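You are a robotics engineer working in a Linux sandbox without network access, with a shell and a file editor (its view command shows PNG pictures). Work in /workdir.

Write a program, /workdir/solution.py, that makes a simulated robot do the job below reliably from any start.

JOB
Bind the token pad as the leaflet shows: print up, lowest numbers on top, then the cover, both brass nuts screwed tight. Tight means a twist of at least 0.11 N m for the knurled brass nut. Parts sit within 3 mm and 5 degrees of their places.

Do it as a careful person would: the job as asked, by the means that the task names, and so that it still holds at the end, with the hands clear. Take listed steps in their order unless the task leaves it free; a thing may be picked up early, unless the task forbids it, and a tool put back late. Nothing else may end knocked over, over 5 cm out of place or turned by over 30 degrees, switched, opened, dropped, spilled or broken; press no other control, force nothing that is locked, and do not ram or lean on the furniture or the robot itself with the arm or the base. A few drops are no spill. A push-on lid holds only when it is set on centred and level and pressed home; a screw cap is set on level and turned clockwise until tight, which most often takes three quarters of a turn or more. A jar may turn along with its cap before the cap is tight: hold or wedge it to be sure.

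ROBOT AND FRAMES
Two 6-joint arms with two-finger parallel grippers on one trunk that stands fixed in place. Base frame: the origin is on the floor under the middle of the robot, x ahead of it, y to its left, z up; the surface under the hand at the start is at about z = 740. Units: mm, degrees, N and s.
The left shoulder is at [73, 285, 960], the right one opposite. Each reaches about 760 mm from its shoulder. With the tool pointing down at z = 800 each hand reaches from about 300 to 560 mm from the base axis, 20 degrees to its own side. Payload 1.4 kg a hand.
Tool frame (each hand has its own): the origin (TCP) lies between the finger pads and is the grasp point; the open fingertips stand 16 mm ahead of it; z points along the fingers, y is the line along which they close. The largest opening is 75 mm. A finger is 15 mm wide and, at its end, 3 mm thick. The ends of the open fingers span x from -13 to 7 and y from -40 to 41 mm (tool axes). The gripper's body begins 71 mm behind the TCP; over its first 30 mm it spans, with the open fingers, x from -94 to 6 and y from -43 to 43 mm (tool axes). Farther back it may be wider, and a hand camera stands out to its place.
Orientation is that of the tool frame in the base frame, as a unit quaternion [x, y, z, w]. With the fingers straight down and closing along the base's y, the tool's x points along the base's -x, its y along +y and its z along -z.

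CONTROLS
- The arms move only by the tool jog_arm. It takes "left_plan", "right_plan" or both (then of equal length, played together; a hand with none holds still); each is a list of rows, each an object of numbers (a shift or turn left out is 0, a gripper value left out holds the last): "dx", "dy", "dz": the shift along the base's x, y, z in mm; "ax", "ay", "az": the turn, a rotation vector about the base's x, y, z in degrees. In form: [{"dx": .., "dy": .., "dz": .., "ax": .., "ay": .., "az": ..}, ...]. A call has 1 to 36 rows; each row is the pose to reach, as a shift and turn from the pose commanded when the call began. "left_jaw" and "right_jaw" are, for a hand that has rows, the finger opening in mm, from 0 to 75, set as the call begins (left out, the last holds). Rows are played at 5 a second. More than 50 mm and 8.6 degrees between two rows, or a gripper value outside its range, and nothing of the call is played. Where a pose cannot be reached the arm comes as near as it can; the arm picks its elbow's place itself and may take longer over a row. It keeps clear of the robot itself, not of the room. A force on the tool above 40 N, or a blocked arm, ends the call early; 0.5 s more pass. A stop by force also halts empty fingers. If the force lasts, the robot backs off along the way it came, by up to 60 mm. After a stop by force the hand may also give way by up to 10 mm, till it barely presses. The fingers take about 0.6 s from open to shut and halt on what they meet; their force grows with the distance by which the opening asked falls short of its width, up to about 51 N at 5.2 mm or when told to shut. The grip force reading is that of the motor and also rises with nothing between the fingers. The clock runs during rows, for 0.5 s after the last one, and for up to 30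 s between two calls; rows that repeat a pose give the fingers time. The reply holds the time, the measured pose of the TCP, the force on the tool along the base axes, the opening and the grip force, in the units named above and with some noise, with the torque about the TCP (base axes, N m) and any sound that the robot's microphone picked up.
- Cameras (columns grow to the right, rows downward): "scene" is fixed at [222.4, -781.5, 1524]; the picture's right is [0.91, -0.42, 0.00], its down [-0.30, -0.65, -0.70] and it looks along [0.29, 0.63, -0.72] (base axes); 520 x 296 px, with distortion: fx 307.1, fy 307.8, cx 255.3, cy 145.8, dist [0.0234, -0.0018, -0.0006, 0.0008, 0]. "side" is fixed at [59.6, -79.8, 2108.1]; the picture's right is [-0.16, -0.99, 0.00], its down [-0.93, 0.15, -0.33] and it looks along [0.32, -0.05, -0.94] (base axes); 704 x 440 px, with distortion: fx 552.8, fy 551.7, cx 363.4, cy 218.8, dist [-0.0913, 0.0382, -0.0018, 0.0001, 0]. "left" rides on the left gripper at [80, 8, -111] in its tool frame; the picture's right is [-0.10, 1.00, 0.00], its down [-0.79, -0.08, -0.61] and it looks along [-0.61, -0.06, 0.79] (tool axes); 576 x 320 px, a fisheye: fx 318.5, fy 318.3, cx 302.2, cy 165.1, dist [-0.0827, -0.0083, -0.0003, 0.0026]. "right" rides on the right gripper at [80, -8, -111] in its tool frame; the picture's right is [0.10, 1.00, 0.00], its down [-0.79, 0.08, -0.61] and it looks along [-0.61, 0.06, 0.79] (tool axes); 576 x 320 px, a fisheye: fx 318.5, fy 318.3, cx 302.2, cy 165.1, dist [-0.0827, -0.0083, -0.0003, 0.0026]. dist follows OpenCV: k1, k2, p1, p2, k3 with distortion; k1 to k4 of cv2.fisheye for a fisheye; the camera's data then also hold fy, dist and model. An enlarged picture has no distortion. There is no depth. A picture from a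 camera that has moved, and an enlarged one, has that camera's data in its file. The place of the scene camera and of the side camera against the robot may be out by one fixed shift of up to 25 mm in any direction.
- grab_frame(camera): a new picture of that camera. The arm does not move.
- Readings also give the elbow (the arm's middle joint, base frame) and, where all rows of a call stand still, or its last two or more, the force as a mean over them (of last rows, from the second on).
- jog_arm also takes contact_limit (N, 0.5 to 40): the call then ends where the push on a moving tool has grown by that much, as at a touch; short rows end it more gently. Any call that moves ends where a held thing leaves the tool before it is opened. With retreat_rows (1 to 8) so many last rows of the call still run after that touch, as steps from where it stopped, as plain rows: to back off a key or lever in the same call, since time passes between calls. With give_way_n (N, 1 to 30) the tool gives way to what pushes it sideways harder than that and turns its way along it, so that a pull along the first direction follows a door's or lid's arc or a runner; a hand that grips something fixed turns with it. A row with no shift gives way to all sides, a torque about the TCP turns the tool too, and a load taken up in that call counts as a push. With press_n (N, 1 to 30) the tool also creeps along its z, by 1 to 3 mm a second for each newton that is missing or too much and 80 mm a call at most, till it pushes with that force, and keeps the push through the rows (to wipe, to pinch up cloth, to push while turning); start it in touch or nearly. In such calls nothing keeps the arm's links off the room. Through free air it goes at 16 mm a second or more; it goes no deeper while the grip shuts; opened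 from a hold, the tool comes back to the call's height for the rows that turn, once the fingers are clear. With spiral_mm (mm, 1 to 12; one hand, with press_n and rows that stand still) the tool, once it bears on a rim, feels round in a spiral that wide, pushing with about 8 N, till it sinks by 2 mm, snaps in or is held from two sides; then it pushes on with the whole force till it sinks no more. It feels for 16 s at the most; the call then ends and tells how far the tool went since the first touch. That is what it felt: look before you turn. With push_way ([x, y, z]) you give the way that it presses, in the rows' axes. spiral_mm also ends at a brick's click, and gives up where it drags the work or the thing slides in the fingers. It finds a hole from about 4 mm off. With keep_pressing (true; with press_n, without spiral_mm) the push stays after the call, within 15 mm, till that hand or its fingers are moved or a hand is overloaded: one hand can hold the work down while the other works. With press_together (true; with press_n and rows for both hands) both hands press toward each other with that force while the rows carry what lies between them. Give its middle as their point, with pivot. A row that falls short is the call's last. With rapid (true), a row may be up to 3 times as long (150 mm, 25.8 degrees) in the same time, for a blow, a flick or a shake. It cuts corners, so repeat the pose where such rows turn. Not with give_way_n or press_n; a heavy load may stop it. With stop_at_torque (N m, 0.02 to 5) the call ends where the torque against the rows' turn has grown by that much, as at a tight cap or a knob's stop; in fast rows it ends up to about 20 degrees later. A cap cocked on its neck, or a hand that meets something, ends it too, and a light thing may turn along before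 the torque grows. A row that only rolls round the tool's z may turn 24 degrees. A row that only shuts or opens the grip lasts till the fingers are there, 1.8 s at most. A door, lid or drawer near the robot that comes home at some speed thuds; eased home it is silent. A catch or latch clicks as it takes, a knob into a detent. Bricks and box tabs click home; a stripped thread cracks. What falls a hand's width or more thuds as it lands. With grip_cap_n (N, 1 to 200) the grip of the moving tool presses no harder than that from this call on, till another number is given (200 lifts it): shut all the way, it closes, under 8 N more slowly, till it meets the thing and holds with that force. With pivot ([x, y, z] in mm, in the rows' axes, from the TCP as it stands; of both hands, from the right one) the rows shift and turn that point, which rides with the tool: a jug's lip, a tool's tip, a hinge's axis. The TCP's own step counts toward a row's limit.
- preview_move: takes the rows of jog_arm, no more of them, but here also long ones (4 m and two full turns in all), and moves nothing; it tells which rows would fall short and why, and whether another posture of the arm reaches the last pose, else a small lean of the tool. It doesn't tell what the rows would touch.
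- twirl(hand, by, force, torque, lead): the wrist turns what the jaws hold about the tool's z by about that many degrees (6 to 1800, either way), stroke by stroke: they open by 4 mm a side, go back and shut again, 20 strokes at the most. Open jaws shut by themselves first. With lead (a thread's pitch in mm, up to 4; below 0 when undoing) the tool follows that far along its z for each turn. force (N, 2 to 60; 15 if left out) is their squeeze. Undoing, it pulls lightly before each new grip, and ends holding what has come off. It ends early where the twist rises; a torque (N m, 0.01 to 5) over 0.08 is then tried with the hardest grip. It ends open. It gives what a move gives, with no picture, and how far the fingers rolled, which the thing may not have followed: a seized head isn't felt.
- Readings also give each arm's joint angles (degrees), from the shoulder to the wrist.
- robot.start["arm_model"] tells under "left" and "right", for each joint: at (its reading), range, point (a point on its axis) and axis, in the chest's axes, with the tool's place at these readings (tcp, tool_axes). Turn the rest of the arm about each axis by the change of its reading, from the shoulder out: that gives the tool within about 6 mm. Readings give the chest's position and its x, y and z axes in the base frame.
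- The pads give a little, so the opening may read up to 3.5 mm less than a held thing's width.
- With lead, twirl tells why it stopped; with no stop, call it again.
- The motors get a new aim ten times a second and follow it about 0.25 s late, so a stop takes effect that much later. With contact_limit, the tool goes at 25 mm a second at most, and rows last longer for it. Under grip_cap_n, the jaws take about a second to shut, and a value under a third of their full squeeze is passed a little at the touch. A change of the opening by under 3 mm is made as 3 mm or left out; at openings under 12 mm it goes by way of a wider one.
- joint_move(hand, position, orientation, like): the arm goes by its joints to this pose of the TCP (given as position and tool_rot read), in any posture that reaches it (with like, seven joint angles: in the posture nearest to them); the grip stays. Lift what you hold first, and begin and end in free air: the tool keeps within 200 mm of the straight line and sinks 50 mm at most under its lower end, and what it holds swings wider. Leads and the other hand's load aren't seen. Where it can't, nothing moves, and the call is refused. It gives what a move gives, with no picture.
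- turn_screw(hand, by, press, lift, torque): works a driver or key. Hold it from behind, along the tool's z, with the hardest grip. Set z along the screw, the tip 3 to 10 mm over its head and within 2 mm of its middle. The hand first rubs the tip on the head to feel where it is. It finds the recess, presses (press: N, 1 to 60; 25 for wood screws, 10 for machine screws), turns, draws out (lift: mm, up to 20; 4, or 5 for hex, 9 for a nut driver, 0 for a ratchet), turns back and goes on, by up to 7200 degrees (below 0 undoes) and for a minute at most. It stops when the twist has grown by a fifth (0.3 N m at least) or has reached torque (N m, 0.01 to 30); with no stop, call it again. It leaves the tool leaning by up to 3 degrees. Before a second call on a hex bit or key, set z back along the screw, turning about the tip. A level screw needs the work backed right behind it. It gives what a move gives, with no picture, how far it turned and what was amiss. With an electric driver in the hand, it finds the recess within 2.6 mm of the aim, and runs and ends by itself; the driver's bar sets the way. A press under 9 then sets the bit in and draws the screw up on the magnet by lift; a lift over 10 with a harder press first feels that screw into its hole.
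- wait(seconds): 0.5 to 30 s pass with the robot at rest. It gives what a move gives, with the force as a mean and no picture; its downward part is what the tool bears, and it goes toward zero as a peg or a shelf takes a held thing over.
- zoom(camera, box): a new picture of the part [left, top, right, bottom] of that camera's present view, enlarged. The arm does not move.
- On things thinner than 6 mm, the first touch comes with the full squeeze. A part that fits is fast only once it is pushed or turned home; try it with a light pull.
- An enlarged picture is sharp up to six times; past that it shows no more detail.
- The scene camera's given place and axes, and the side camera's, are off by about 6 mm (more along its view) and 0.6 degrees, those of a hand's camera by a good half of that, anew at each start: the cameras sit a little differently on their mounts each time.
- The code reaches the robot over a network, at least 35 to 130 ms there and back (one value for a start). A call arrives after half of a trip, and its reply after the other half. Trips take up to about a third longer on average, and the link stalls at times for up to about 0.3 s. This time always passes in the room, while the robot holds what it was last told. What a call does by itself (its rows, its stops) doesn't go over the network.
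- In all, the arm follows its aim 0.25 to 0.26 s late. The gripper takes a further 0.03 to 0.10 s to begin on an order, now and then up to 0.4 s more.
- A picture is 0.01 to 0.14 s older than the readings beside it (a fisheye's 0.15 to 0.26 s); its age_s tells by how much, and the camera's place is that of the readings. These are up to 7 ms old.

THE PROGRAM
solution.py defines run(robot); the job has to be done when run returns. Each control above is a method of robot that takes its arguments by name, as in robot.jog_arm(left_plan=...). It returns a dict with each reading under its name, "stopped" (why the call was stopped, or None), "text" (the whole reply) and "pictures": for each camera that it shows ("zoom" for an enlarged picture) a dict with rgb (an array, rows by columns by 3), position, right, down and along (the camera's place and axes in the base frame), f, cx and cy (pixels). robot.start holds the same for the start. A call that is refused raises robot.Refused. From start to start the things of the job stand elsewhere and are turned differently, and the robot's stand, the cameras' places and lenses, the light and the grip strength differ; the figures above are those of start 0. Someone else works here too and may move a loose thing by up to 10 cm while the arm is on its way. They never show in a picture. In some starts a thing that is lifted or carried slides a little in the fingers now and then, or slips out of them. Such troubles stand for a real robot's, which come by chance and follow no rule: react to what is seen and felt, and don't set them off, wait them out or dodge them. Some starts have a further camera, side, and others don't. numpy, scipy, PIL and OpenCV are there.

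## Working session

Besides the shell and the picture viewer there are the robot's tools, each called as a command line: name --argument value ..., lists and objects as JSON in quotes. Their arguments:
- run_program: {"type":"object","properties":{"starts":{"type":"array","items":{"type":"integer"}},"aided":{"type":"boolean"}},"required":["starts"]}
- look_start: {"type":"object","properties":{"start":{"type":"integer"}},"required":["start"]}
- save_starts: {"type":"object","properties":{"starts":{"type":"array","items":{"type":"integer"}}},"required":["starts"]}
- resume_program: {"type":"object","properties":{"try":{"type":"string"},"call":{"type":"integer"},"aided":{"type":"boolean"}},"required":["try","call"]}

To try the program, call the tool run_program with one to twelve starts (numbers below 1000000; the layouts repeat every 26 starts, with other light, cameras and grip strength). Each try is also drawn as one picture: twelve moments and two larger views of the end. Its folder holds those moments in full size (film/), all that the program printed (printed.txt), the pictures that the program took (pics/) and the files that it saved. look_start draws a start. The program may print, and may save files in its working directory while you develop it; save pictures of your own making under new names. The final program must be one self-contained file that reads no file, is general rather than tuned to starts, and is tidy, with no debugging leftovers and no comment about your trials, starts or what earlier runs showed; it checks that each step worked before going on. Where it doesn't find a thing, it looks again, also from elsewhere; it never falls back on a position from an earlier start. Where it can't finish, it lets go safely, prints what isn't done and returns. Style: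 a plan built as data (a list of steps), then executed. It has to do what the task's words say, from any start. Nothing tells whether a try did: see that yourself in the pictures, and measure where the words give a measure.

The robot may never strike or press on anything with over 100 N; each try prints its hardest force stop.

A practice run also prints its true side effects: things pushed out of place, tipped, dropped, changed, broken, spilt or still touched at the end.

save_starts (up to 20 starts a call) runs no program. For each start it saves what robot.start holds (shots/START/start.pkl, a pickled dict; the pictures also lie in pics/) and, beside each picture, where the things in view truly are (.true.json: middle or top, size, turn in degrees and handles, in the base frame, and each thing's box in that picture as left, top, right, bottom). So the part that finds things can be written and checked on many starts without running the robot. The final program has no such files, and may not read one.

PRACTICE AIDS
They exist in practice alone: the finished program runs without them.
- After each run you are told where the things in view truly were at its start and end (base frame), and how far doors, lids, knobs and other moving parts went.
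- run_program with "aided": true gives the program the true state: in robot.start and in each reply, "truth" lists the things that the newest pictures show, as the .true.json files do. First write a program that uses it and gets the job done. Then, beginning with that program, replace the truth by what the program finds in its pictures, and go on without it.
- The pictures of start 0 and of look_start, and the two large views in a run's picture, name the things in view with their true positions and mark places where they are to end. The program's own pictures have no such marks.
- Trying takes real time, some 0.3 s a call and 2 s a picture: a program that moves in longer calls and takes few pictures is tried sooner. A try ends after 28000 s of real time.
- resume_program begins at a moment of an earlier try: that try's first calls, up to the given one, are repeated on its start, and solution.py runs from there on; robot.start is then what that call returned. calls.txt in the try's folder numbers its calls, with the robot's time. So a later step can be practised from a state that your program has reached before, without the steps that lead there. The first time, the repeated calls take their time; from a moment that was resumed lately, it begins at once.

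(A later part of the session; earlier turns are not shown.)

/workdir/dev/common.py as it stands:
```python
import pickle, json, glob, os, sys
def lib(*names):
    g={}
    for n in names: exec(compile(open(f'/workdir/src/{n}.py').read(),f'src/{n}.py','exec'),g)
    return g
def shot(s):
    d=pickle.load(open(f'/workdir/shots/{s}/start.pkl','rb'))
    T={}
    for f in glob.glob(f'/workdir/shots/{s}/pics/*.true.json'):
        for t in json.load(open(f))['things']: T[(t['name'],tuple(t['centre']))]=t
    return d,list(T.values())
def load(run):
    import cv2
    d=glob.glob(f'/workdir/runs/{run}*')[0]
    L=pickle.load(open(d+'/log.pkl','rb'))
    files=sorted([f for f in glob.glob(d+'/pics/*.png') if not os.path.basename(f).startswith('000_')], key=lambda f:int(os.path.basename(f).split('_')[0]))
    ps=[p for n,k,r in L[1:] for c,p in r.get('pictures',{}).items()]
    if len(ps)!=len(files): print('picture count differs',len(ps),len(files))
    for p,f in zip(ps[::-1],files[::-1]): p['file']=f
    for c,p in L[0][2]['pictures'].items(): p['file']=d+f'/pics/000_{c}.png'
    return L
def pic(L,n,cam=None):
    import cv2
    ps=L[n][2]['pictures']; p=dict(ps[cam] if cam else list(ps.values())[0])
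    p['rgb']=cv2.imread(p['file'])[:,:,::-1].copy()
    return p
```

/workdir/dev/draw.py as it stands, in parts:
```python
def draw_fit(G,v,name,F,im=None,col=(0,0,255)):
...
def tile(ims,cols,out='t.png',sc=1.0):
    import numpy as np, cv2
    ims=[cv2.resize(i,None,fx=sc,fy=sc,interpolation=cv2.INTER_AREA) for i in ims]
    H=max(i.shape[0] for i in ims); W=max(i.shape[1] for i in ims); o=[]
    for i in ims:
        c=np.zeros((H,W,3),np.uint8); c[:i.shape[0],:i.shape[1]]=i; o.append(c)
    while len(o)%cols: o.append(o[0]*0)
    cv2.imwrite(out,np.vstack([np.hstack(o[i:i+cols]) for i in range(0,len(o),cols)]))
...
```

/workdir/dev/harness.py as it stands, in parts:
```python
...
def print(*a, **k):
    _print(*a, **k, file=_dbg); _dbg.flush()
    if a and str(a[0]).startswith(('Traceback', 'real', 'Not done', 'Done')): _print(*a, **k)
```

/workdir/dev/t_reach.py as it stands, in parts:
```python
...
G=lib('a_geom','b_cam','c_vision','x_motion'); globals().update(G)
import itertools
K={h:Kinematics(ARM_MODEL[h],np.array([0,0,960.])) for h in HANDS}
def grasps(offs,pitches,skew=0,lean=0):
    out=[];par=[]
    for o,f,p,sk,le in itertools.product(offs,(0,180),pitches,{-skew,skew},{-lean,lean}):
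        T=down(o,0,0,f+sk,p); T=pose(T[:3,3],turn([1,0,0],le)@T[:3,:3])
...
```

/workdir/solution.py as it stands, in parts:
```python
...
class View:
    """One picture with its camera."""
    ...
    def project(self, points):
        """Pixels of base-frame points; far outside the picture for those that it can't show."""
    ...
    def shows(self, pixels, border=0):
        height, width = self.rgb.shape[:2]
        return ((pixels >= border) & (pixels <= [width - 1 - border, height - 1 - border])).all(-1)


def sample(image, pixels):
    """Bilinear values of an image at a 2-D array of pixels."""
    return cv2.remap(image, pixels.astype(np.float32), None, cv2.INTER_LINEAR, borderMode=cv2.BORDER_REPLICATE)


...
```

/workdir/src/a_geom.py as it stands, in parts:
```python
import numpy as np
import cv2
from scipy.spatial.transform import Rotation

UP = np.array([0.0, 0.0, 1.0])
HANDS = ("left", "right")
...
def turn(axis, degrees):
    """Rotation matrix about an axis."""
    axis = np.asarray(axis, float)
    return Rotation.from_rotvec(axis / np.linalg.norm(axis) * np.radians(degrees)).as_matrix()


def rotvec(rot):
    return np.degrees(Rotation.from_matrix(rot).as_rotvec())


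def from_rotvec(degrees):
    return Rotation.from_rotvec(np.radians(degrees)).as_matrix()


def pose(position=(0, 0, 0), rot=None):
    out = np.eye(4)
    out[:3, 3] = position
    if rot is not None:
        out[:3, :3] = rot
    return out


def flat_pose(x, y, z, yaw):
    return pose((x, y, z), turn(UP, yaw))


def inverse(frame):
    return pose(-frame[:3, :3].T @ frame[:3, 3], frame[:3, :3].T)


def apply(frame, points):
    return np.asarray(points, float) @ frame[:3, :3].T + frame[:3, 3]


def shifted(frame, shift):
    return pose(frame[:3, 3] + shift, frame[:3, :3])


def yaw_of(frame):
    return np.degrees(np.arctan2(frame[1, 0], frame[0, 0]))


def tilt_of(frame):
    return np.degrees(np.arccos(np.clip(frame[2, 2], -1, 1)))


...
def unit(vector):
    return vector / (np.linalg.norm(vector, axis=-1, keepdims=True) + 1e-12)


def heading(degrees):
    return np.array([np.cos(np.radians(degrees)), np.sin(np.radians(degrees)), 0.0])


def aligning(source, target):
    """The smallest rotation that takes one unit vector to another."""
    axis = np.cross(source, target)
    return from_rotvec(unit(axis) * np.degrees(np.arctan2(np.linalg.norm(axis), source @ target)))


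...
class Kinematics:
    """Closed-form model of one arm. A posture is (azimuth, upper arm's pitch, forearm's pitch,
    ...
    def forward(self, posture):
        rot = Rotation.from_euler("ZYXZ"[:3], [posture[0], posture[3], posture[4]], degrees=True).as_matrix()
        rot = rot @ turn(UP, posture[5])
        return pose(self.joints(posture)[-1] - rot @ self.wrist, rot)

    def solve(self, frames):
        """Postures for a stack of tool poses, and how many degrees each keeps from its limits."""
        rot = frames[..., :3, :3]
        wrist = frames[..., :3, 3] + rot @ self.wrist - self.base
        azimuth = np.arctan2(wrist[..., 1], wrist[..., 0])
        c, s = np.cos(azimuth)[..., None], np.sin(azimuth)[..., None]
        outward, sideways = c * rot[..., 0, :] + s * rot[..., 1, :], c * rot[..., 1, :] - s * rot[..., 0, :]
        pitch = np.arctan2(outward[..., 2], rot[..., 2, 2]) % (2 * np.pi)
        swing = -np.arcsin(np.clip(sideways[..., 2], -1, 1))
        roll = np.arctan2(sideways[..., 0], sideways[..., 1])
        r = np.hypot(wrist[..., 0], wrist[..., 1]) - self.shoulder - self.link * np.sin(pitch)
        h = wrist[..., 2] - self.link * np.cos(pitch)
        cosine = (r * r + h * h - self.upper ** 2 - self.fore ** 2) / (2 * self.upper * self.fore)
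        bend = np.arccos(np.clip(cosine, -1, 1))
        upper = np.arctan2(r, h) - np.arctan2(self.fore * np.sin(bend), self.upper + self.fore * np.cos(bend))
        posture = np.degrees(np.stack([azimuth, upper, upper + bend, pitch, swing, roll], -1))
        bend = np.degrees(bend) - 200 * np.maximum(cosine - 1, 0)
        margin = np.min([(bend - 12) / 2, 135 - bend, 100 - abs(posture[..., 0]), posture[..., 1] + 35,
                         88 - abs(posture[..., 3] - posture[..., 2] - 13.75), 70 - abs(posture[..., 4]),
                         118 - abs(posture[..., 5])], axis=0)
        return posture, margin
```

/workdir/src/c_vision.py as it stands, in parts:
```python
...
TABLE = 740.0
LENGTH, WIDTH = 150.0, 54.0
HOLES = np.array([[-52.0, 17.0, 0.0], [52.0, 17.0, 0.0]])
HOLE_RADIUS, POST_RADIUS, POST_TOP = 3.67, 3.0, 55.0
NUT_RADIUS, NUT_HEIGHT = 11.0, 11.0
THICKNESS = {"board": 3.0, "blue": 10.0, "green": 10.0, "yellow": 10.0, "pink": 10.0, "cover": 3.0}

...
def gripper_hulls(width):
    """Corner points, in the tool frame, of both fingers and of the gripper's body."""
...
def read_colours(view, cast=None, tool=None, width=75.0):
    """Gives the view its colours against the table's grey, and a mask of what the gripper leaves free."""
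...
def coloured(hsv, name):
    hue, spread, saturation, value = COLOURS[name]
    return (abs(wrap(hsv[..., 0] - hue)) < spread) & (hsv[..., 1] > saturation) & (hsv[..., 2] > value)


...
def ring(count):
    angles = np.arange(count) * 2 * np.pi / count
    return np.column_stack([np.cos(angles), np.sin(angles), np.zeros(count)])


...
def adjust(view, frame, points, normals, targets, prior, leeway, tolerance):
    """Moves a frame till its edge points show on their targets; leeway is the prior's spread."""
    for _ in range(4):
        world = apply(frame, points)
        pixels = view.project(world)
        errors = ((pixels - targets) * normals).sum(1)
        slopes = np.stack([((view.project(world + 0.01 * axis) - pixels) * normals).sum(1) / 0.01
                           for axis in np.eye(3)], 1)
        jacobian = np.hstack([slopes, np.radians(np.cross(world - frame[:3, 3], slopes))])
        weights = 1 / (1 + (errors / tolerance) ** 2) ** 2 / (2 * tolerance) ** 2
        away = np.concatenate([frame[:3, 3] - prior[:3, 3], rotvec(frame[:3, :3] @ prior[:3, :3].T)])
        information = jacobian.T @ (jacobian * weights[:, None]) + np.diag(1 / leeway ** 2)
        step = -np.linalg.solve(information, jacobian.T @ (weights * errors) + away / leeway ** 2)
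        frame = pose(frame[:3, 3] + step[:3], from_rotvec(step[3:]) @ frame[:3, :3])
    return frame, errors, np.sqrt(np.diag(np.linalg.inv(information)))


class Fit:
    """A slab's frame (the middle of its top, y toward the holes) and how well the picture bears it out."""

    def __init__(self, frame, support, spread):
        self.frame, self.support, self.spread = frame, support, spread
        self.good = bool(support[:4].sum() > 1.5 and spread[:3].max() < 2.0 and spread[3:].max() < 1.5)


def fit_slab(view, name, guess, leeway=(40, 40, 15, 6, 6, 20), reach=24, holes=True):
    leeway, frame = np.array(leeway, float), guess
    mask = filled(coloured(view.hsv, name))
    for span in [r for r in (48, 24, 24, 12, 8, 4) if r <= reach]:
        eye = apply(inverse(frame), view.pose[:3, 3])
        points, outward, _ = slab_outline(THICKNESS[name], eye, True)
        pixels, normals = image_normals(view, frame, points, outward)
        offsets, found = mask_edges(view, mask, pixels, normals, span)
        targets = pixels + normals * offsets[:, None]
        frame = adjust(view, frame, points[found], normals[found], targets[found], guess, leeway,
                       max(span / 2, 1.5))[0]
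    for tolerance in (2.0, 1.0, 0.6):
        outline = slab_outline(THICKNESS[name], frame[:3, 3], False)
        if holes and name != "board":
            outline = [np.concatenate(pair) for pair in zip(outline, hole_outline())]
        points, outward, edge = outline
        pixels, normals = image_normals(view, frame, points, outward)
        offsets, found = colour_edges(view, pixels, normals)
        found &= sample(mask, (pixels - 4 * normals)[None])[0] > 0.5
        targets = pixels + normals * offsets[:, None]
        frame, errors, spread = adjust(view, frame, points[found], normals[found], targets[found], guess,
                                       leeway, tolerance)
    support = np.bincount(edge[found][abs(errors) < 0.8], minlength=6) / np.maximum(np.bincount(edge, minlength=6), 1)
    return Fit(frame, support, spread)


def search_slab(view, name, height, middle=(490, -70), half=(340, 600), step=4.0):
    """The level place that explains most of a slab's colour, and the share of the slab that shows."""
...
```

View /workdir/dev/t.png

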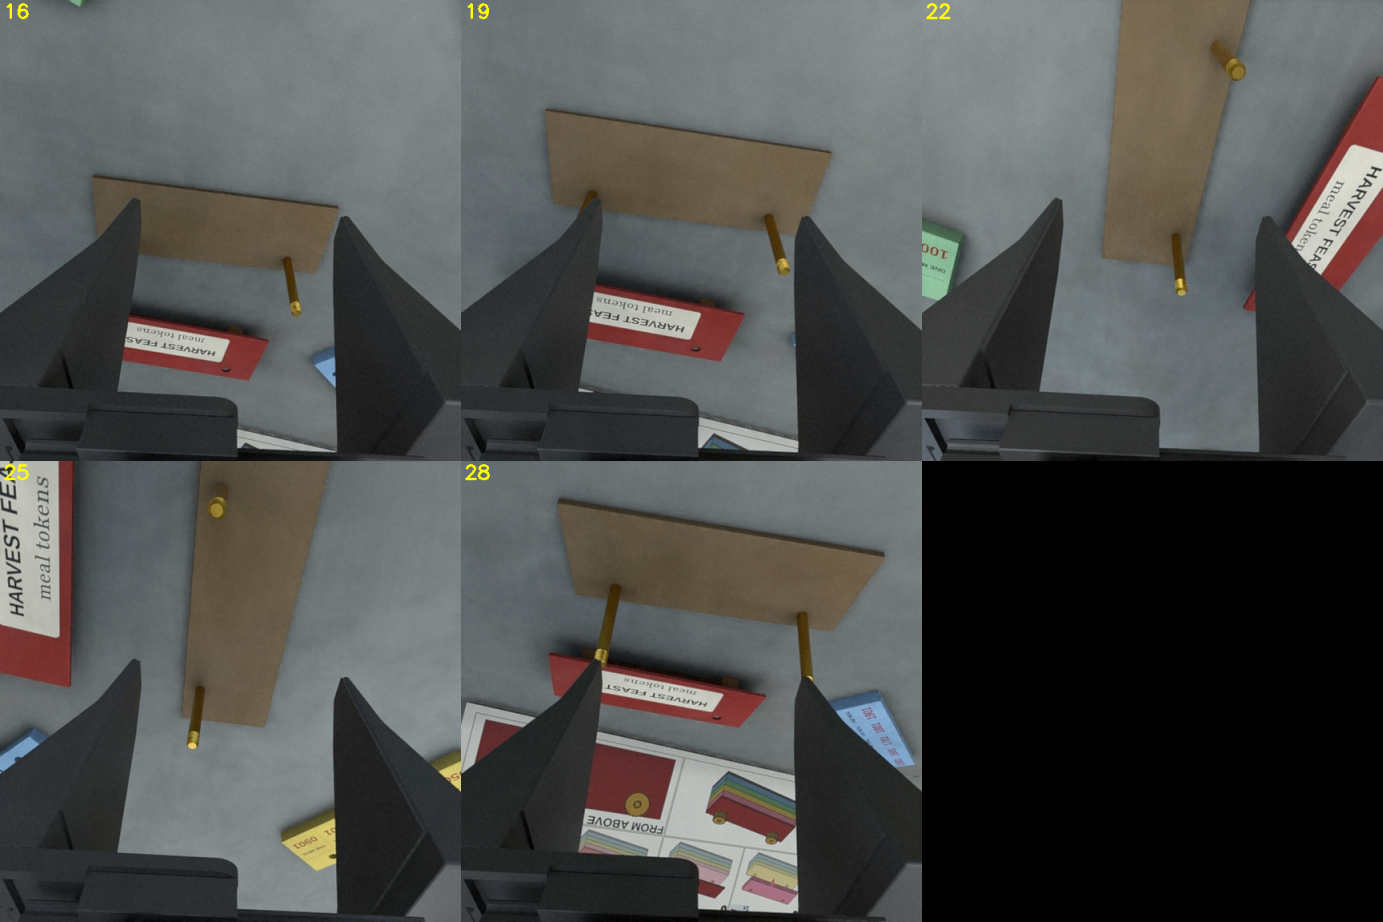

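```bash
cd /workdir && python3 - <<'E'
import re
s=open('src/a_geom.py').read()
s=s.replace("from scipy.spatial.transform import Rotation\n","from scipy.spatial import ConvexHull, cKDTree\nfrom scipy.spatial.transform import Rotation\n")
s=s.replace("import numpy as np\nimport cv2\n","import itertools\n\nimport cv2\nimport numpy as np\n")
s=s.replace('"ZYXZ"[:3]','"ZYX"')
s=s.replace('''def aligning(source, target):''','''def between(start, end, share):
    """The pose that share of the way from one pose to another."""
    rot = from_rotvec(share * rotvec(end[:3, :3] @ start[:3, :3].T)) @ start[:3, :3]
    return pose(start[:3, 3] + share * (end[:3, 3] - start[:3, 3]), rot)


def difference(frame, other):
    """Shift and turn from the other pose to this one."""
    return np.concatenate([frame[:3, 3] - other[:3, 3], rotvec(frame[:3, :3] @ other[:3, :3].T)])


def pointing(position, yaw, pitch=0.0):
    """A tool pose with level jaws, the fingers leaning from straight down toward the heading yaw."""
    rot = np.column_stack([-heading(yaw), heading(yaw + 90), -UP])
    return pose(position, rot @ turn((0, 1, 0), -pitch))


def aligning(source, target):''')
s=s.replace('''def apply(frame, points):
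    return np.asarray(points, float) @ frame[:3, :3].T + frame[:3, 3]
''','''def apply(frame, points):
    """Points moved by a pose, or by each of a stack of poses."""
    origin = frame[:3, 3] if frame.ndim == 2 else frame[..., None, :3, 3]
    return np.asarray(points, float) @ frame[..., :3, :3].swapaxes(-1, -2) + origin
''')
s=s.replace('''def shifted(frame, shift):
    return pose(frame[:3, 3] + shift, frame[:3, :3])
''','''def shifted(frame, shift):
    out = frame.copy()
    out[..., :3, 3] += shift
    return out
''')
i=s.index('        posture = np.degrees(np.stack([azimuth'); 
s=s[:i]+'''        bend = bend - 3.5 * np.maximum(cosine - 1, 0)
        return np.degrees(np.stack([azimuth, upper, upper + bend, pitch, swing, roll], -1))

    @staticmethod
    def margin(posture):
        """How many degrees a posture keeps from its limits."""
        azimuth, upper, fore, pitch, swing, roll = np.moveaxis(posture, -1, 0)
        return np.min([(fore - upper - 12) / 2, 135 - fore + upper, 100 - abs(azimuth), upper + 35,
                       88 - abs(pitch - fore - 13.75), 70 - abs(swing), 116 - abs(roll)], axis=0)
'''
s=s.replace('"""Postures for a stack of tool poses, and how many degrees each keeps from its limits."""','"""Postures for a stack of tool poses; out of reach, the elbow comes out bent backward."""')
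open('src/a_geom.py','w').write(s)

s=open('src/c_vision.py').read()
s=s.replace("away = np.concatenate([frame[:3, 3] - prior[:3, 3], rotvec(frame[:3, :3] @ prior[:3, :3].T)])","away = difference(frame, prior)")
s=s.replace("return frame, errors, np.sqrt(np.diag(np.linalg.inv(information)))","return frame, errors, np.linalg.inv(information)")
s=s.replace('''    def __init__(self, frame, support, spread):
        self.frame, self.support, self.spread = frame, support, spread
''','''    def __init__(self, frame, support, covariance):
        self.frame, self.support, self.covariance = frame, support, covariance
        spread = np.sqrt(np.diag(covariance))
''')
s=s.replace("frame, errors, spread = adjust(view, frame, points[found], normals[found], targets[found], guess,\n                                       leeway, tolerance)","frame, errors, covariance = adjust(view, frame, points[found], normals[found], targets[found], guess,\n                                           leeway, tolerance)")
s=s.replace("return Fit(frame, support, spread)","return Fit(frame, support, covariance)")
s+='''

def facing(view, name, frame):
    """The frame or its half turn, whichever has the holes or posts on its +y side, and how clear that is."""
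    scores = []
    for side in (frame, frame @ HALF_TURN):
        if name == "board":
            points = HOLES[:, None] + np.linspace(6, POST_TOP - 5, 16)[:, None] * UP
            pixels = view.project(apply(side, points))
            hsv = sample(view.hsv, pixels.round())
            marks = coloured(hsv, "brass") & (hsv[..., 1] > 0.58)
        else:
            pixels = view.project(apply(side, HOLES[:, None] + np.vstack([ring(6) * 1.0, ring(12) * 2.3])))
            paper = np.median(sample(view.smooth, view.project(apply(side, HOLES[:, None] + ring(24) * 6.5))), 1)
            change = np.linalg.norm(sample(view.smooth, pixels) - paper[:, None], axis=2)
            marks = change > 0.22 * np.linalg.norm(paper, axis=1)[:, None]
        seen = view.shows(pixels) & (sample(view.free, pixels) > 0)
        scores.append((marks & seen).sum() / seen.sum() if seen.sum() > 8 else 0.5)
    return (frame if scores[0] >= scores[1] else frame @ HALF_TURN), abs(scores[0] - scores[1])


def fingertip(view, tip):
    """The pixel of the fingertip that is expected at this frame's origin, or None where it isn't clear."""
    middle, ahead, beside = view.project(apply(tip, [[0, 0, 0], [0, 0, 1], [0, 1, 0]]))
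    across = beside - middle
    onward = across[::-1] * [1, -1]
    onward *= np.sign(onward @ (ahead - middle))
    a, b = np.meshgrid(np.arange(-18, 18, 0.1), np.arange(-22, 14, 0.1))
    pixels = middle + a[..., None] * across + b[..., None] * onward
    value = sample(view.smooth, pixels).max(2)
    dark = (value < (np.percentile(value[:60], 15) + np.percentile(value, 65)) / 2).astype(np.uint8)
    labels = cv2.connectedComponents(cv2.morphologyEx(dark, cv2.MORPH_OPEN, np.ones((5, 5), np.uint8)))[1]
    if not labels[0].any():
        return None
    finger = labels == np.bincount(labels[0][labels[0] > 0]).argmax()
    cap = finger & (b > b[finger].max() - 2.0)
    return pixels[cap].mean(0) if 450 < cap.sum() < 850 else None
'''
s=s.replace('''THICKNESS = {''','''HALF_TURN = flat_pose(0, 0, 0, 180)
THICKNESS = {''')
open('src/c_vision.py','w').write(s)
E
cat > src/d_robot.py <<'E'


# ------------------------------------------------------------- calibration

class Trouble(Exception):
    """A step didn't go as planned."""


class Calibration:
    """Kalman filter over the errors of both arms' readings and the places of the slabs that they see."""

    # joint offsets, the sag of four joints, shift and tilt of the arm's foot, turn of the camera
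    SPREAD = [0.7, 1.2, 1.0, 3.0, 1.5, 3.0] + [1.0, 1.0, 3.0, 1.0] + [10, 4, 3] + [0.8, 0.4] + [0.3, 0.3, 0.3]
    NOISE = np.array([1.0, 1.0, 0.6, 0.2, 0.2, 0.25])

    def __init__(self):
        size = len(self.SPREAD)
        self.slots = {hand: size * i + np.arange(size) for i, hand in enumerate(HANDS)}
        self.slots.update({name: 2 * size + 3 * i + np.arange(3) for i, name in enumerate(THICKNESS)})
        self.covariance = np.diag(np.square(self.SPREAD * 2 + [0.0] * 3 * len(THICKNESS)))
        self.state = np.zeros(len(self.covariance))
        self.placed = set()

    def observe(self, arm, view, name, fit, level):
        """Takes in a slab seen lying level with its top at that height; one that has moved starts anew."""
        in_tool = inverse(arm.truly(view.posture)) @ fit.frame
        noise = 4 * fit.covariance + np.diag(self.NOISE ** 2)
        own, place = self.slots[arm.hand], self.slots[name]
        used = np.concatenate([own, place])

        def misfit(values):
            seen = arm.truly(view.posture, values[:-3]) @ in_tool
            return difference(seen, flat_pose(*values[-3:-1], level, values[-1]))

        for anew in ([False, True] if name in self.placed else [True]):
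            state, covariance = self.state.copy(), self.covariance.copy()
            if anew:
                state[place] = *fit.frame[:2, 3], yaw_of(fit.frame)
                covariance[place] = covariance[:, place] = 0
                covariance[place, place] = 300.0 ** 2
            estimate, slopes = state, np.zeros((6, len(state)))
            for _ in range(3):
                error = misfit(estimate[used])
                slopes[:, used] = np.transpose([misfit(estimate[used] + step) - error
                                                for step in 0.01 * np.eye(len(used))]) / 0.01
                error = error + slopes @ (state - estimate)
                weight = np.linalg.inv(slopes @ covariance @ slopes.T + noise)
                gain = covariance @ slopes.T @ weight
                estimate = state - gain @ error
            debug('cal', arm.hand, name, anew, error, round(error @ weight @ error, 1))
            if error @ weight @ error < 22:
                self.state, self.covariance = estimate, covariance - gain @ slopes @ covariance
                self.covariance = (self.covariance + self.covariance.T) / 2
                self.placed.add(name)
                return


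# -------------------------------------------------------------------- arms

OPEN = 75.0
SAFE = TABLE + POST_TOP + 17
FINGERTIP = np.array([5.5, 1.65, 14.2])
CAMERA_HULL = np.array([(x, y, z) for x, z in ((98, -108), (68, -92), (0, -150), (90, -140)) for y in (-28, 28)], float)


class Link:
    """The robot and its latest readings."""

    def __init__(self, robot):
        self.robot, self.readings = robot, robot.start

    def call(self, control, **arguments):
        try:
            reply = getattr(self.robot, control)(**arguments)
        except self.robot.Refused as refusal:
            raise Trouble(f"{control} was refused: {refusal}") from None
        if "left_position" in reply:
            self.readings = reply
        return reply


class Arm:
    """One arm with its camera. Poses are true ones, as far as the calibration knows them."""

    def __init__(self, link, hand, calibration):
        start = link.robot.start
        self.link, self.hand, self.calibration = link, hand, calibration
        self.side = 1 if hand == "left" else -1
        self.kinematics = Kinematics(start["arm_model"][hand], np.array(start["chest position"]))
        self.lens = View(start["pictures"][hand])
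        self.lens.pose = inverse(self.read_pose()) @ self.lens.pose
        self.mount_shift, self.cast = np.zeros(3), None
        self.load = np.zeros((0, 3))

    def reading(self, name):
        return np.array(self.link.readings[f"{self.hand}_{name}"], float)

    def read_pose(self):
        return pose(self.reading("position"), Rotation.from_quat(self.reading("tool_rot")).as_matrix())

    def posture(self):
        return self.kinematics.solve(self.read_pose())

    def errors(self):
        return self.calibration.state[self.calibration.slots[self.hand]]

    @staticmethod
    def bends(posture, errors):
        bends = errors[:6] + np.sin(np.radians(posture)) * np.pad(errors[6:10], 1)
        bends[..., 1:4] = np.cumsum(bends[..., 1:4], -1)
        return bends

    def foot(self, errors):
        base = self.kinematics.base
        return pose(base + errors[10:13], from_rotvec([*errors[13:15], 0])) @ pose(-base)

    def truly(self, posture, errors=None):
        """Where the tool is while the motors read this posture."""
        errors = self.errors() if errors is None else errors
        tool = self.kinematics.forward(posture + self.bends(posture, errors))
        return self.foot(errors) @ tool @ pose(rot=from_rotvec(errors[15:]))

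    def posture_for(self, frames):
        """What the motors read while the tool is at these poses."""
        errors = self.errors()
        true = self.kinematics.solve(inverse(self.foot(errors)) @ frames @ pose(rot=from_rotvec(-errors[15:])))
        return true - self.bends(true - self.bends(true, errors), errors)

    def margin(self, frames):
        return self.kinematics.margin(self.posture_for(frames))

    def tool(self):
        return self.truly(self.posture())

    def azimuth(self, point):
        offset = np.asarray(point)[:2] - self.kinematics.base[:2]
        return np.degrees(np.arctan2(offset[1], offset[0]))

    def radial(self, azimuth, radius, height, pitch):
        """A tool pose in the arm's own plane; azimuths count toward the other arm."""
        yaw = -self.side * azimuth
        return pointing((self.kinematics.base + radius * heading(yaw)) * [1, 1, 0] + height * UP, yaw, pitch)

    def raised(self, frames, floor=SAFE):
        """The poses, lifted till the hand and its load are above that height."""
        points = np.vstack([*gripper_hulls(OPEN), CAMERA_HULL, self.load])
        lowest = apply(frames, points)[..., 2].min(-1)
        return shifted(frames, np.maximum(floor - lowest, 0)[..., None] * UP)

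    # ---- motion

    def play(self, frames, jaw=None, **options):
        """Goes through the poses, a row each; what the tool trails its command by is made up for."""
        start = self.read_pose()
        rows = [dict(zip(("dx", "dy", "dz", "ax", "ay", "az"),
                         difference(self.kinematics.forward(posture), start).round(3).tolist()))
                for posture in self.posture_for(np.array(frames))]
        if jaw is not None:
            options[f"{self.hand}_jaw"] = float(jaw)
        reply = self.link.call("jog_arm", **{f"{self.hand}_plan": rows}, **options)
        if "out of reach" in reply["text"]:
            debug('SHORT', reply["text"][-300:])
        if reply["stopped"]:
            debug('STOPPED', reply["stopped"])
        return reply["stopped"]

    def straight(self, target, step=15.0, **options):
        start = self.tool()
        change = difference(target, start)
        count = int(min(np.ceil(max(np.linalg.norm(change[:3]) / step, np.linalg.norm(change[3:]) / 5, 1)), 34))
        return self.play([between(start, target, (i + 1) / count) for i in range(count)] + [target], **options)

    def jaws(self, opening, **options):
        """Sets the fingers and waits for them; gives the opening that they reached."""
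        self.play([self.tool()] * 6, opening, **options)
        return float(self.reading("width"))

    def backed_off(self, target, lift):
        """A pose from which every joint comes to the target from its usual side, taking up its play."""
        return self.truly(self.posture_for(shifted(target, lift * UP)) + [1.3, 0, 0, 0, 1.0, 1.0])

    def rise(self):
        target = self.raised(self.tool())
        if target[2, 3] > self.tool()[2, 3] + 4:
            self.straight(target)

    def travel(self, target):
        """Goes by the joints to a pose, above all that stands on the table."""
        for _ in range(4):
            self.rise()
            near = self.backed_off(target, 8)
            start, end = self.posture(), self.posture_for(near)
            shares = np.linspace(0, 1, 101)
            path = self.raised(np.array([self.truly(start + share * (end - start)) for share in shares]), SAFE - 4)
            lengths = np.cumsum([0] + [max(np.linalg.norm(step[:3]) / 36, np.linalg.norm(step[3:]) / 7)
                                       for step in map(difference, path[1:], path)])
            count = int(np.ceil(lengths[-1])) + 2
            marks = np.interp(np.arange(1, count + 1), [0, 2, count - 2, count + 1e-6], [0, 1, count - 3, count - 2])
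            frames = [*path[np.searchsorted(lengths, marks * lengths[-1] / (count - 2)).clip(0, 100)], near,
                      between(near, target, 0.5), target, target]
            stopped = any(self.play(frames[i:i + 36]) for i in range(0, len(frames), 36))
            miss = difference(self.tool(), target)
            if not stopped and np.linalg.norm(miss[:3]) < 12 and np.linalg.norm(miss[3:]) < 3:
                return
            debug('travel miss', miss)
        raise Trouble(f"the {self.hand} hand doesn't get to where it should")

    def settle(self, target, points, tolerance, tries=8):
        """Comes down to a pose again and again, till these points of the tool frame are near enough."""
        for attempt in range(tries):
            aim = between(self.tool(), target, 1.0 if attempt < 2 else 0.6)
            near = self.backed_off(aim, 13)
            self.play([near, near, between(near, aim, 0.5), between(near, aim, 0.85), aim, aim])
            miss = apply(self.tool(), points) - apply(target, points)
            debug('settle', miss.ravel())
            if np.linalg.norm(miss * [1, 1, 0.5], axis=1).max() < tolerance * (1 + attempt / tries):
                return True
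        return False

    # ---- the camera

    def look(self, points=None):
        """An enlarged picture of these points, or else a wide one."""
        middle, half = np.zeros(2), 0.95
        if points is not None:
            local = apply(inverse(self.tool() @ shifted(self.lens.pose, self.mount_shift)), points)
            flat = np.clip(local[:, :2] / np.maximum(local[:, 2:], 20), -1.2, 1.2)
            middle, half = (flat.min(0) + flat.max(0)) / 2, np.clip(np.ptp(flat, axis=0).max() / 2 + 0.03, 0.1, half)
        ends = self.lens.project(apply(self.lens.pose, [[*(middle + [side * half, 0]), 1] for side in (-1, 1)]))
        height, width = self.lens.rgb.shape[:2]
        left = int(np.clip(ends[0, 0], 0, width - 50))
        right = int(np.clip(ends[1, 0], left + 48, width - 1))
        row = int(np.clip(ends[:, 1].mean(), 11, height - 12))
        view = View(self.link.call("zoom", camera=self.hand, box=[left, row - 10, right, row + 10])["pictures"]["zoom"])
        view.posture, view.in_tool = self.posture(), inverse(self.read_pose()) @ view.pose
        read_colours(self.place(view), self.cast, self.tool(), float(self.reading("width")))
        self.cast = view.cast
        debug_view(self, view)
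        return view

    def place(self, view):
        """Gives a view its pose by the present calibration."""
        view.pose = self.truly(view.posture) @ shifted(view.in_tool, self.mount_shift)
        return view

    def sight_fingertips(self):
        """How far the camera sits from its given place, by where the open fingertips show; None if unclear."""
        tips = np.array([(FINGERTIP + [0, self.reading("width") / 2, 0]) * [1, side, 1] for side in (-1, 1)])
        tool = self.tool()
        view = self.look(apply(tool, tips * [1, 1.7, 1]))
        pixels = [fingertip(view, tool @ pose(tip)) for tip in tips]
        if any(pixel is None for pixel in pixels):
            return None
        rays = unit(np.column_stack([(pixels - view.centre) / view.focal, [1, 1]])) @ view.in_tool[:3, :3].T
        across = np.eye(3) - rays[:, :, None] * rays[:, None]
        eye, misfit = np.linalg.lstsq(np.vstack(across), (across @ tips[:, :, None]).ravel(), rcond=None)[:2]
        debug('tips', self.hand, eye - view.in_tool[:3, 3], misfit)
        return eye - view.in_tool[:3, 3] if misfit[0] < 0.6 else None

    def calibrate_camera(self):
        shifts = []
        for azimuth, radius in itertools.product((25, 40, 10, 32), (330, 380, 290)):
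            self.travel(self.radial(azimuth, radius, 900, 0))
            shift = self.sight_fingertips()
            if shift is None:
                continue
            agreeing = [other for other in shifts if np.linalg.norm(other - shift) < 0.8]
            shifts.append(shift)
            self.mount_shift = np.mean(agreeing + [shift], 0) if agreeing else np.median(shifts, 0)
            if agreeing:
                return
        if not shifts:
            raise Trouble(f"the {self.hand} camera doesn't make out its fingertips")
E
cat > src/e_bench.py <<'E'


# ------------------------------------------------------------- the workplace

WADS = ("blue", "green", "yellow", "pink")
REST_HEIGHT = 14.0
LOOKOUTS = ((50, 330, 1000, 22), (15, 330, 1000, 22), (-20, 330, 1000, 22))


def slab_corners(frame, border=0.0, height=0.0):
    return apply(frame, [(x * (LENGTH / 2 + border), y * (WIDTH / 2 + border), z)
                         for x in (-1, 1) for y in (-1, 1) for z in (0, height)])


class Bench:
    """Both arms, and what is known of the things on the table."""

    def __init__(self, robot):
        self.link, self.calibration = Link(robot), Calibration()
        self.arms = [Arm(self.link, hand, self.calibration) for hand in HANDS]
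        self.slabs = {}
        self.nuts = []
        self.stack = ["board"]

    def level(self, name):
        """The height at which a slab's top is expected."""
        if name in self.stack:
            return TABLE + sum(THICKNESS[below] for below in self.stack[:self.stack.index(name) + 1])
        return TABLE + THICKNESS[name] + (REST_HEIGHT if name == "cover" else 0)

    def park(self, arm):
        arm.travel(arm.radial(*LOOKOUTS[-1]))

    def measure(self, arm, name, guess):
        """A close look at a slab that lies about there; its frame, or None."""
        for _ in range(2):
            view = arm.look(slab_corners(guess, 22, 30 if name == "board" else 0))
            found, share = search_slab(view, name, guess[2, 3], guess[:2, 3], (170, 170))
            if share < 0.3:
                return None
            fit = fit_slab(view, name, found, (60, 60, 30, 6, 6, 20), 48)
            frame, clarity = facing(view, name, fit.frame)
            fit = fit_slab(view, name, frame, (60, 60, 30, 6, 6, 20), 8)
            debug_fit(arm, view, name, fit, share, clarity)
            if fit.good and clarity > 0.25:
                if name != "cover":
                    in_camera = inverse(view.pose) @ fit.frame
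                    self.calibration.observe(arm, view, name, fit, self.level(name))
                    fit.frame = arm.place(view).pose @ in_camera
                self.slabs[name] = fit.frame
                return fit.frame
            if view.shows(view.project(slab_corners(found))).all():
                return None
            guess = found
        return None

    def scan(self, arm, names):
        """Looks for these slabs in a wide picture from where the arm is; gives the names of those found."""
        view, found = arm.look(), []
        for name in names:
            guess, share = search_slab(arm.place(view), name, self.level(name))
            if share > 0.5 and np.linalg.norm(guess[:3, 3] - view.pose[:3, 3]) < 720:
                if self.measure(arm, name, guess) is not None:
                    found.append(name)
        return found

    def survey(self):
        for arm in self.arms:
            self.park(arm)
        for arm in self.arms:
            arm.calibrate_camera()
            for lookout in LOOKOUTS:
                arm.travel(arm.radial(*lookout))
                self.scan(arm, [*WADS, "board", "cover"])
E
cat >> dev/harness.py <<'E'
np.set_printoptions(suppress=True, precision=2, linewidth=190)
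def debug(*a):
    print(LOG.n, *a)
def debug_view(arm, view):
    LOG.log[-1][2]['view'] = dict(pose=view.pose.copy(), tool=arm.tool(), width=float(arm.reading('width')), cast=view.cast, hand=arm.hand)
    view.call = LOG.n
def debug_fit(arm, view, name, fit, *more):
    LOG.log[view.call][2].setdefault('fits', []).append((name, inverse(view.pose) @ fit.frame))
    debug('fit', arm.hand, name, fit.good, fit.support, fit.frame[:3, 3], round(yaw_of(fit.frame), 2), 'tilt', round(tilt_of(fit.frame), 2), np.array(more))
E
cat > mk.sh <<'E'
#!/bin/sh
cat src/[a-w]_*.py "$@" dev/harness.py > solution.py
python3 -m pyflakes solution.py 2>/dev/null | grep -v -E "LOG|imported but|redefinition"; python3 -c "import ast;ast.parse(open('solution.py').read())"
E
cat > dev/e5.py <<'E'

def run(robot):
    b=Bench(robot); b.survey()
    for a in b.arms: print(a.hand,a.errors(),a.mount_shift)
    for n,f in b.slabs.items(): print('Done',n,f[:3,3],round(yaw_of(f),1),round(tilt_of(f),2))
E
./mk.sh dev/e5.py; python3 -c "
import pickle;d=pickle.load(open('shots/0/start.pkl','rb'));print([k for k in d])"
```

```text
['stopped', 'text', 'time', 'left_position', 'left_tool_rot', 'left_wrist_force', 'left_moment', 'left_width', 'left_grip_force', 'left_joint angles', 'left_elbow', 'right_position', 'right_tool_rot', 'right_wrist_force', 'right_moment', 'right_width', 'right_grip_force', 'right_joint angles', 'right_elbow', 'chest position', 'chest axes', 'pictures', 'arm_model']
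```

run_program --starts '[0,7,17]'

```text
start 0: the program ran to its end; ended at 50 s after 45 calls; force stops 0; side effects: none; picture: runs/009_start0/film.png
truly, at the start (base frame, mm): back board middle [492.0, -178.0, 767.0], turned -77.0 degrees; blue token wad middle [608.0, 23.0, 745.0], turned -124.0 degrees; green token wad middle [321.0, -291.0, 745.0], turned 174.0 degrees; yellow token wad middle [329.0, -61.0, 745.0], turned 60.0 degrees; pink token wad middle [480.0, -463.0, 745.0], turned -11.0 degrees; red pad cover middle [601.0, -179.0, 755.0], turned -84.0 degrees; knurled brass nut middle [648.0, 178.0, 745.0], turned -53.0 degrees; knurled brass nut middle [663.0, -483.0, 745.0], turned 33.0 degrees; cover rest middle [601.0, -179.0, 747.0], turned -84.0 degrees
truly, at the end (base frame, mm): back board middle [492.0, -178.0, 767.0], turned -77.0 degrees; blue token wad middle [608.0, 23.0, 745.0], turned -124.0 degrees; green token wad middle [321.0, -291.0, 745.0], turned 174.0 degrees; yellow token wad middle [329.0, -61.0, 745.0], turned 60.0 degrees; pink token wad middle [480.0, -463.0, 745.0], turned -11.0 degrees; red pad cover middle [601.0, -179.0, 755.0], turned -84.0 degrees; knurled brass nut middle [648.0, 178.0, 745.0], turned -53.0 degrees; knurled brass nut middle [663.0, -483.0, 745.0], turned 33.0 degrees; cover rest middle [601.0, -179.0, 747.0], turned -84.0 degrees
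Done blue [614.62  20.53 749.66] -124.3 0.17
Done green [ 327.55 -286.37  750.21] 173.6 0.25
Done yellow [334.76 -62.55 750.07] 59.9 0.17
Done board [ 498.23 -179.63  742.95] -77.4 0.15
Done cover [ 606.27 -181.16  756.85] -84.9 0.66
Done pink [ 485.74 -464.91  749.98] -11.6 0.31
real 54 calls 45

start 7: the program ran to its end; ended at 50 s after 47 calls; force stops 0; side effects: none; picture: runs/009_start7/film.png
truly, at the start (base frame, mm): back board middle [545.0, -218.0, 767.0], turned -58.0 degrees; blue token wad middle [693.0, 317.0, 745.0], turned -72.0 degrees; green token wad middle [459.0, -35.0, 745.0], turned -54.0 degrees; yellow token wad middle [543.0, 173.0, 745.0], turned -139.0 degrees; pink token wad middle [415.0, -384.0, 745.0], turned 84.0 degrees; red pad cover middle [578.0, -26.0, 755.0], turned -87.0 degrees; knurled brass nut middle [390.0, 358.0, 745.0], turned 106.0 degrees; knurled brass nut middle [610.0, -364.0, 745.0], turned -57.0 degrees; cover rest middle [578.0, -26.0, 747.0], turned -87.0 degrees
truly, at the end (base frame, mm): back board middle [545.0, -218.0, 767.0], turned -58.0 degrees; blue token wad middle [693.0, 317.0, 745.0], turned -72.0 degrees; green token wad middle [459.0, -35.0, 745.0], turned -54.0 degrees; yellow token wad middle [543.0, 173.0, 745.0], turned -139.0 degrees; pink token wad middle [415.0, -384.0, 745.0], turned 84.0 degrees; red pad cover middle [578.0, -26.0, 755.0], turned -87.0 degrees; knurled brass nut middle [390.0, 358.0, 745.0], turned 106.0 degrees; knurled brass nut middle [610.0, -364.0, 745.0], turned -57.0 degrees
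Done green [453.05 -39.98 749.84] -54.9 0.12
Done yellow [538.99 169.61 749.24] -140.0 0.16
Done board [ 538.64 -224.32  743.43] -58.6 0.25
Done blue [697.98 317.16 750.59] -72.0 0.25
Done cover [571.85 -31.54 757.24] -87.2 0.08
Done pink [ 407.26 -389.77  750.41] 83.7 0.58
real 55 calls 47

start 17: the program ran to its end; ended at 51 s after 42 calls; force stops 0; side effects: none; picture: runs/009_start17/film.png
truly, at the start (base frame, mm): back board middle [516.0, -98.0, 767.0], turned -119.0 degrees; blue token wad middle [578.0, 242.0, 745.0], turned -112.0 degrees; green token wad middle [317.0, -237.0, 745.0], turned 26.0 degrees; yellow token wad middle [424.0, 82.0, 745.0], turned -112.0 degrees; pink token wad middle [535.0, -440.0, 745.0], turned 53.0 degrees; red pad cover middle [683.0, -171.0, 755.0], turned -65.0 degrees; knurled brass nut middle [380.0, 249.0, 745.0], turned -68.0 degrees; knurled brass nut middle [519.0, -207.0, 745.0], turned 57.0 degrees
truly, at the end (base frame, mm): back board middle [516.0, -98.0, 767.0], turned -119.0 degrees; blue token wad middle [578.0, 242.0, 745.0], turned -112.0 degrees; green token wad middle [317.0, -237.0, 745.0], turned 26.0 degrees; yellow token wad middle [424.0, 82.0, 745.0], turned -112.0 degrees; pink token wad middle [535.0, -440.0, 745.0], turned 53.0 degrees; red pad cover middle [683.0, -171.0, 755.0], turned -65.0 degrees; knurled brass nut middle [380.0, 249.0, 745.0], turned -68.0 degrees; knurled brass nut middle [519.0, -207.0, 745.0], turned 57.0 degrees
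Done green [ 312.77 -238.45  749.96] 25.9 0.05
Done yellow [414.56  85.33 750.13] -112.0 0.09
Done board [507.22 -94.32 743.45] -119.4 0.17
Done blue [569.43 245.43 749.46] -112.3 0.11
Done pink [ 526.34 -437.21  750.67] 53.5 0.39
Done cover [ 674.22 -167.52  755.17] -64.8 0.54
real 53 calls 42
```

```bash
cd /workdir && cut -c1-170 runs/009_start7/dbg.txt; cd dev; cat > v2.py <<'E'
from common import *; from draw import *
import cv2, numpy as np
G=lib('a_geom','b_cam','c_vision'); globals().update(G)
def getview(L,n):
    r=L[n][2]; v=View(pic(L,n)); d=r['view']; v.pose=d['pose']; v.tool=d['tool']; v.width=d['width']; v.hand=d['hand']
    return read_colours(v,d['cast'],d['tool'],d['width'])
if __name__=='__main__':
    run,cols,sc,g=sys.argv[1],int(sys.argv[2]),float(sys.argv[3]),float(sys.argv[4])
    L=load(run); ims=[]
    ns=[n for n,(a,k,r) in enumerate(L) if n and r.get('view')]
    sel=[]
    for a in sys.argv[5:]:
        if a=='wide': sel+=[n for n in ns if L[n][1]['box'][2]-L[n][1]['box'][0]>440]
        elif '-' in a: lo,hi=map(int,a.split('-')); sel+=[n for n in ns if lo<=n<=hi]
        else: sel.append(int(a))
    for n in sel or ns:
        v=getview(L,n); im=(255*(v.rgb[:,:,::-1]/255.)**(1/g)).astype(np.uint8).copy()
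        for name,F in L[n][2].get('fits',[]): draw_fit(G,v,name,v.pose@F,im)
        for P in L[n][2].get('marks',[]):
            for p in P: cv2.circle(im,(int(p[0]*16),int(p[1]*16)),12,(255,0,255),-1,cv2.LINE_AA,4)
        cv2.putText(im,str(n),(4,26),0,1.0,(0,255,255),2); ims.append(im)
    tile(ims,cols,'/workdir/dev/t.png',sc)
E
python3 v2.py 009_start7 3 0.8 1.2 wide
```

```text
4 tips left [-2.45 -4.65  3.21] [0.02]
8 tips left [-2.29 -4.9   3.18] [0.02]
11 fit left green True [1. 1. 1. 1. 1. 1.] [452.67 -32.28 742.34] -55.31 tilt 1.74 [0.94 0.61]
11 cal left green True [ 0.09 -0.07 -7.85  0.6   1.63  0.  ] 0.4
12 fit left yellow True [1. 1. 1. 1. 1. 1.] [552.24 166.46 750.3 ] -140.98 tilt 0.17 [0.99 0.61]
12 cal left yellow True [ 0.   -0.    0.3   0.01  0.17 -0.  ] 0.0
13 fit left board True [0.88 1.   0.77 1.   0.   0.  ] [ 546.37 -227.28  742.67] -59.91 tilt 0.16 [0.94 0.94]
13 cal left board True [ 0.   -0.   -0.33 -0.15 -0.06 -0.  ] 0.3
14 fit left cover False [1.   0.   0.   0.05 0.   0.  ] [ 852.64 -103.2   759.69] -3.7 tilt 0.42 [0.76 0.  ]
17 fit left blue True [1.   1.   0.64 1.   1.   0.  ] [701.11 310.97 749.44] -73.55 tilt 0.55 [0.82 0.7 ]
17 cal left blue True [ 0.    0.   -0.56  0.55 -0.09 -0.  ] 1.2
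18 fit left green True [1. 1. 1. 1. 1. 1.] [457.33 -37.05 748.56] -55.86 tilt 0.24 [0.96 0.61]
18 cal left green False [-4.92  2.56 -1.45  0.17  0.18  0.02] 1.4
19 fit left yellow True [1. 1. 1. 1. 1. 1.] [547.64 173.32 750.9 ] -139.59 tilt 0.28 [1.   0.61]
19 cal left yellow False [-0.63  0.19  0.9   0.01  0.28 -0.14] 0.2
20 fit left board True [0.88 1.   0.95 1.   0.   0.  ] [ 551.83 -222.93  741.03] -58.44 tilt 0.23 [0.94 0.91]
20 cal left board False [ 0.58 -2.27 -1.97 -0.21  0.09 -0.01] 2.1
21 fit left cover True [1.   1.   1.   1.   1.   0.81] [582.55 -26.32 758.22] -86.87 tilt 0.1 [0.98 1.  ]
24 fit left blue True [1.   1.   0.75 1.   0.   1.  ] [698.43 317.61 750.58] -72.01 tilt 0.28 [0.93 0.53]
24 cal left blue False [-0.4   1.5   0.58  0.28  0.04  0.27] 1.1
25 fit left yellow True [1. 1. 1. 1. 1. 1.] [548.01 173.72 750.72] -139.55 tilt 0.09 [0.98 0.61]
25 cal left yellow False [-0.45  1.3   0.72 -0.02  0.09 -0.03] 0.7
27 tips right [ 4.73  1.85 -4.18] [0.]
31 tips right [ 4.69  1.49 -4.27] [0.02]
34 fit right green True [1. 1. 1. 1. 1. 1.] [452.97 -10.52 759.98] -57.04 tilt 5.0 [0.97 0.61]
34 cal right green False [-10.92  25.39   9.04   4.97  -0.45  -2.77] 4.8
35 fit right yellow True [1. 1. 1. 1. 1. 1.] [540.23 170.1  749.69] -139.89 tilt 0.13 [0.96 0.58]
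35 cal right yellow False [ 0.1  -0.63 -0.31  0.08  0.11 -0.12] 0.3
36 fit right cover True [1.   1.   1.   1.   0.81 1.  ] [573.23 -29.33 757.4 ] -87.38 tilt 0.29 [0.96 0.97]
39 fit right green True [1. 1. 1. 1. 1. 1.] [455.79 -41.64 748.52] -54.68 tilt 0.26 [0.98 0.61]
39 cal right green False [ 0.67 -3.97 -1.46 -0.25  0.03  0.07] 1.6
40 fit right yellow True [1.   0.96 1.   1.   1.   1.  ] [539.31 169.14 748.61] -140.05 tilt 0.12 [0.99 0.56]
40 cal right yellow False [ 0.87  0.66 -1.39  0.06  0.1  -0.06] 0.7
41 fit right board True [1.   1.   0.91 1.   0.   0.  ] [ 537.97 -223.81  743.32] -58.76 tilt 0.22 [0.93 1.  ]
41 cal right board False [0.16 1.57 0.32 0.05 0.22 0.17] 1.1
42 fit right cover True [1.   1.   1.   1.   0.88 0.94] [571.85 -31.54 757.24] -87.16 tilt 0.08 [0.97 0.97]
45 fit right pink True [1. 1. 1. 1. 1. 1.] [ 407.1  -389.81  750.62] 83.68 tilt 0.63 [0.99 0.61]
45 cal right pink True [ 0.   -0.    0.62  0.01  0.63 -0.  ] 1.6
46 fit right board True [1.   1.   0.91 1.   0.   0.  ] [ 538.67 -224.18  743.63] -58.56 tilt 0.23 [0.95 1.  ]
46 cal right board False [ 0.03  0.05  0.63 -0.01  0.23  0.25] 0.5
47 fit right cover False [0.   0.04 1.   0.   0.   0.  ] [790.6  -58.53 754.02] 87.77 tilt 0.57 [0.66 0.  ]
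left [-0.27  0.17 -0.11 -0.96 -0.5  -0.66 -0.03 -0.1  -0.   -0.03 -8.39 -0.82  0.13 -0.01 -0.53 -0.04 -0.01  0.  ] [-2.37 -4.78  3.2 ]
right [-0.17 -0.03  0.45  2.91  1.26 -3.24  0.09  0.45  0.29  0.1   8.43  0.82 -0.35 -0.21 -0.41  0.01  0.01 -0.02] [ 4.71  1.67 -4.23]
Done green [453.05 -39.98 749.84] -54.9 0.12
Done yellow [538.99 169.61 749.24] -140.0 0.16
Done board [ 538.64 -224.32  743.43] -58.6 0.25
Done blue [697.98 317.16 750.59] -72.0 0.25
Done cover [571.85 -31.54 757.24] -87.2 0.08
Done pink [ 407.26 -389.77  750.41] 83.7 0.58
real 55 calls 47
```

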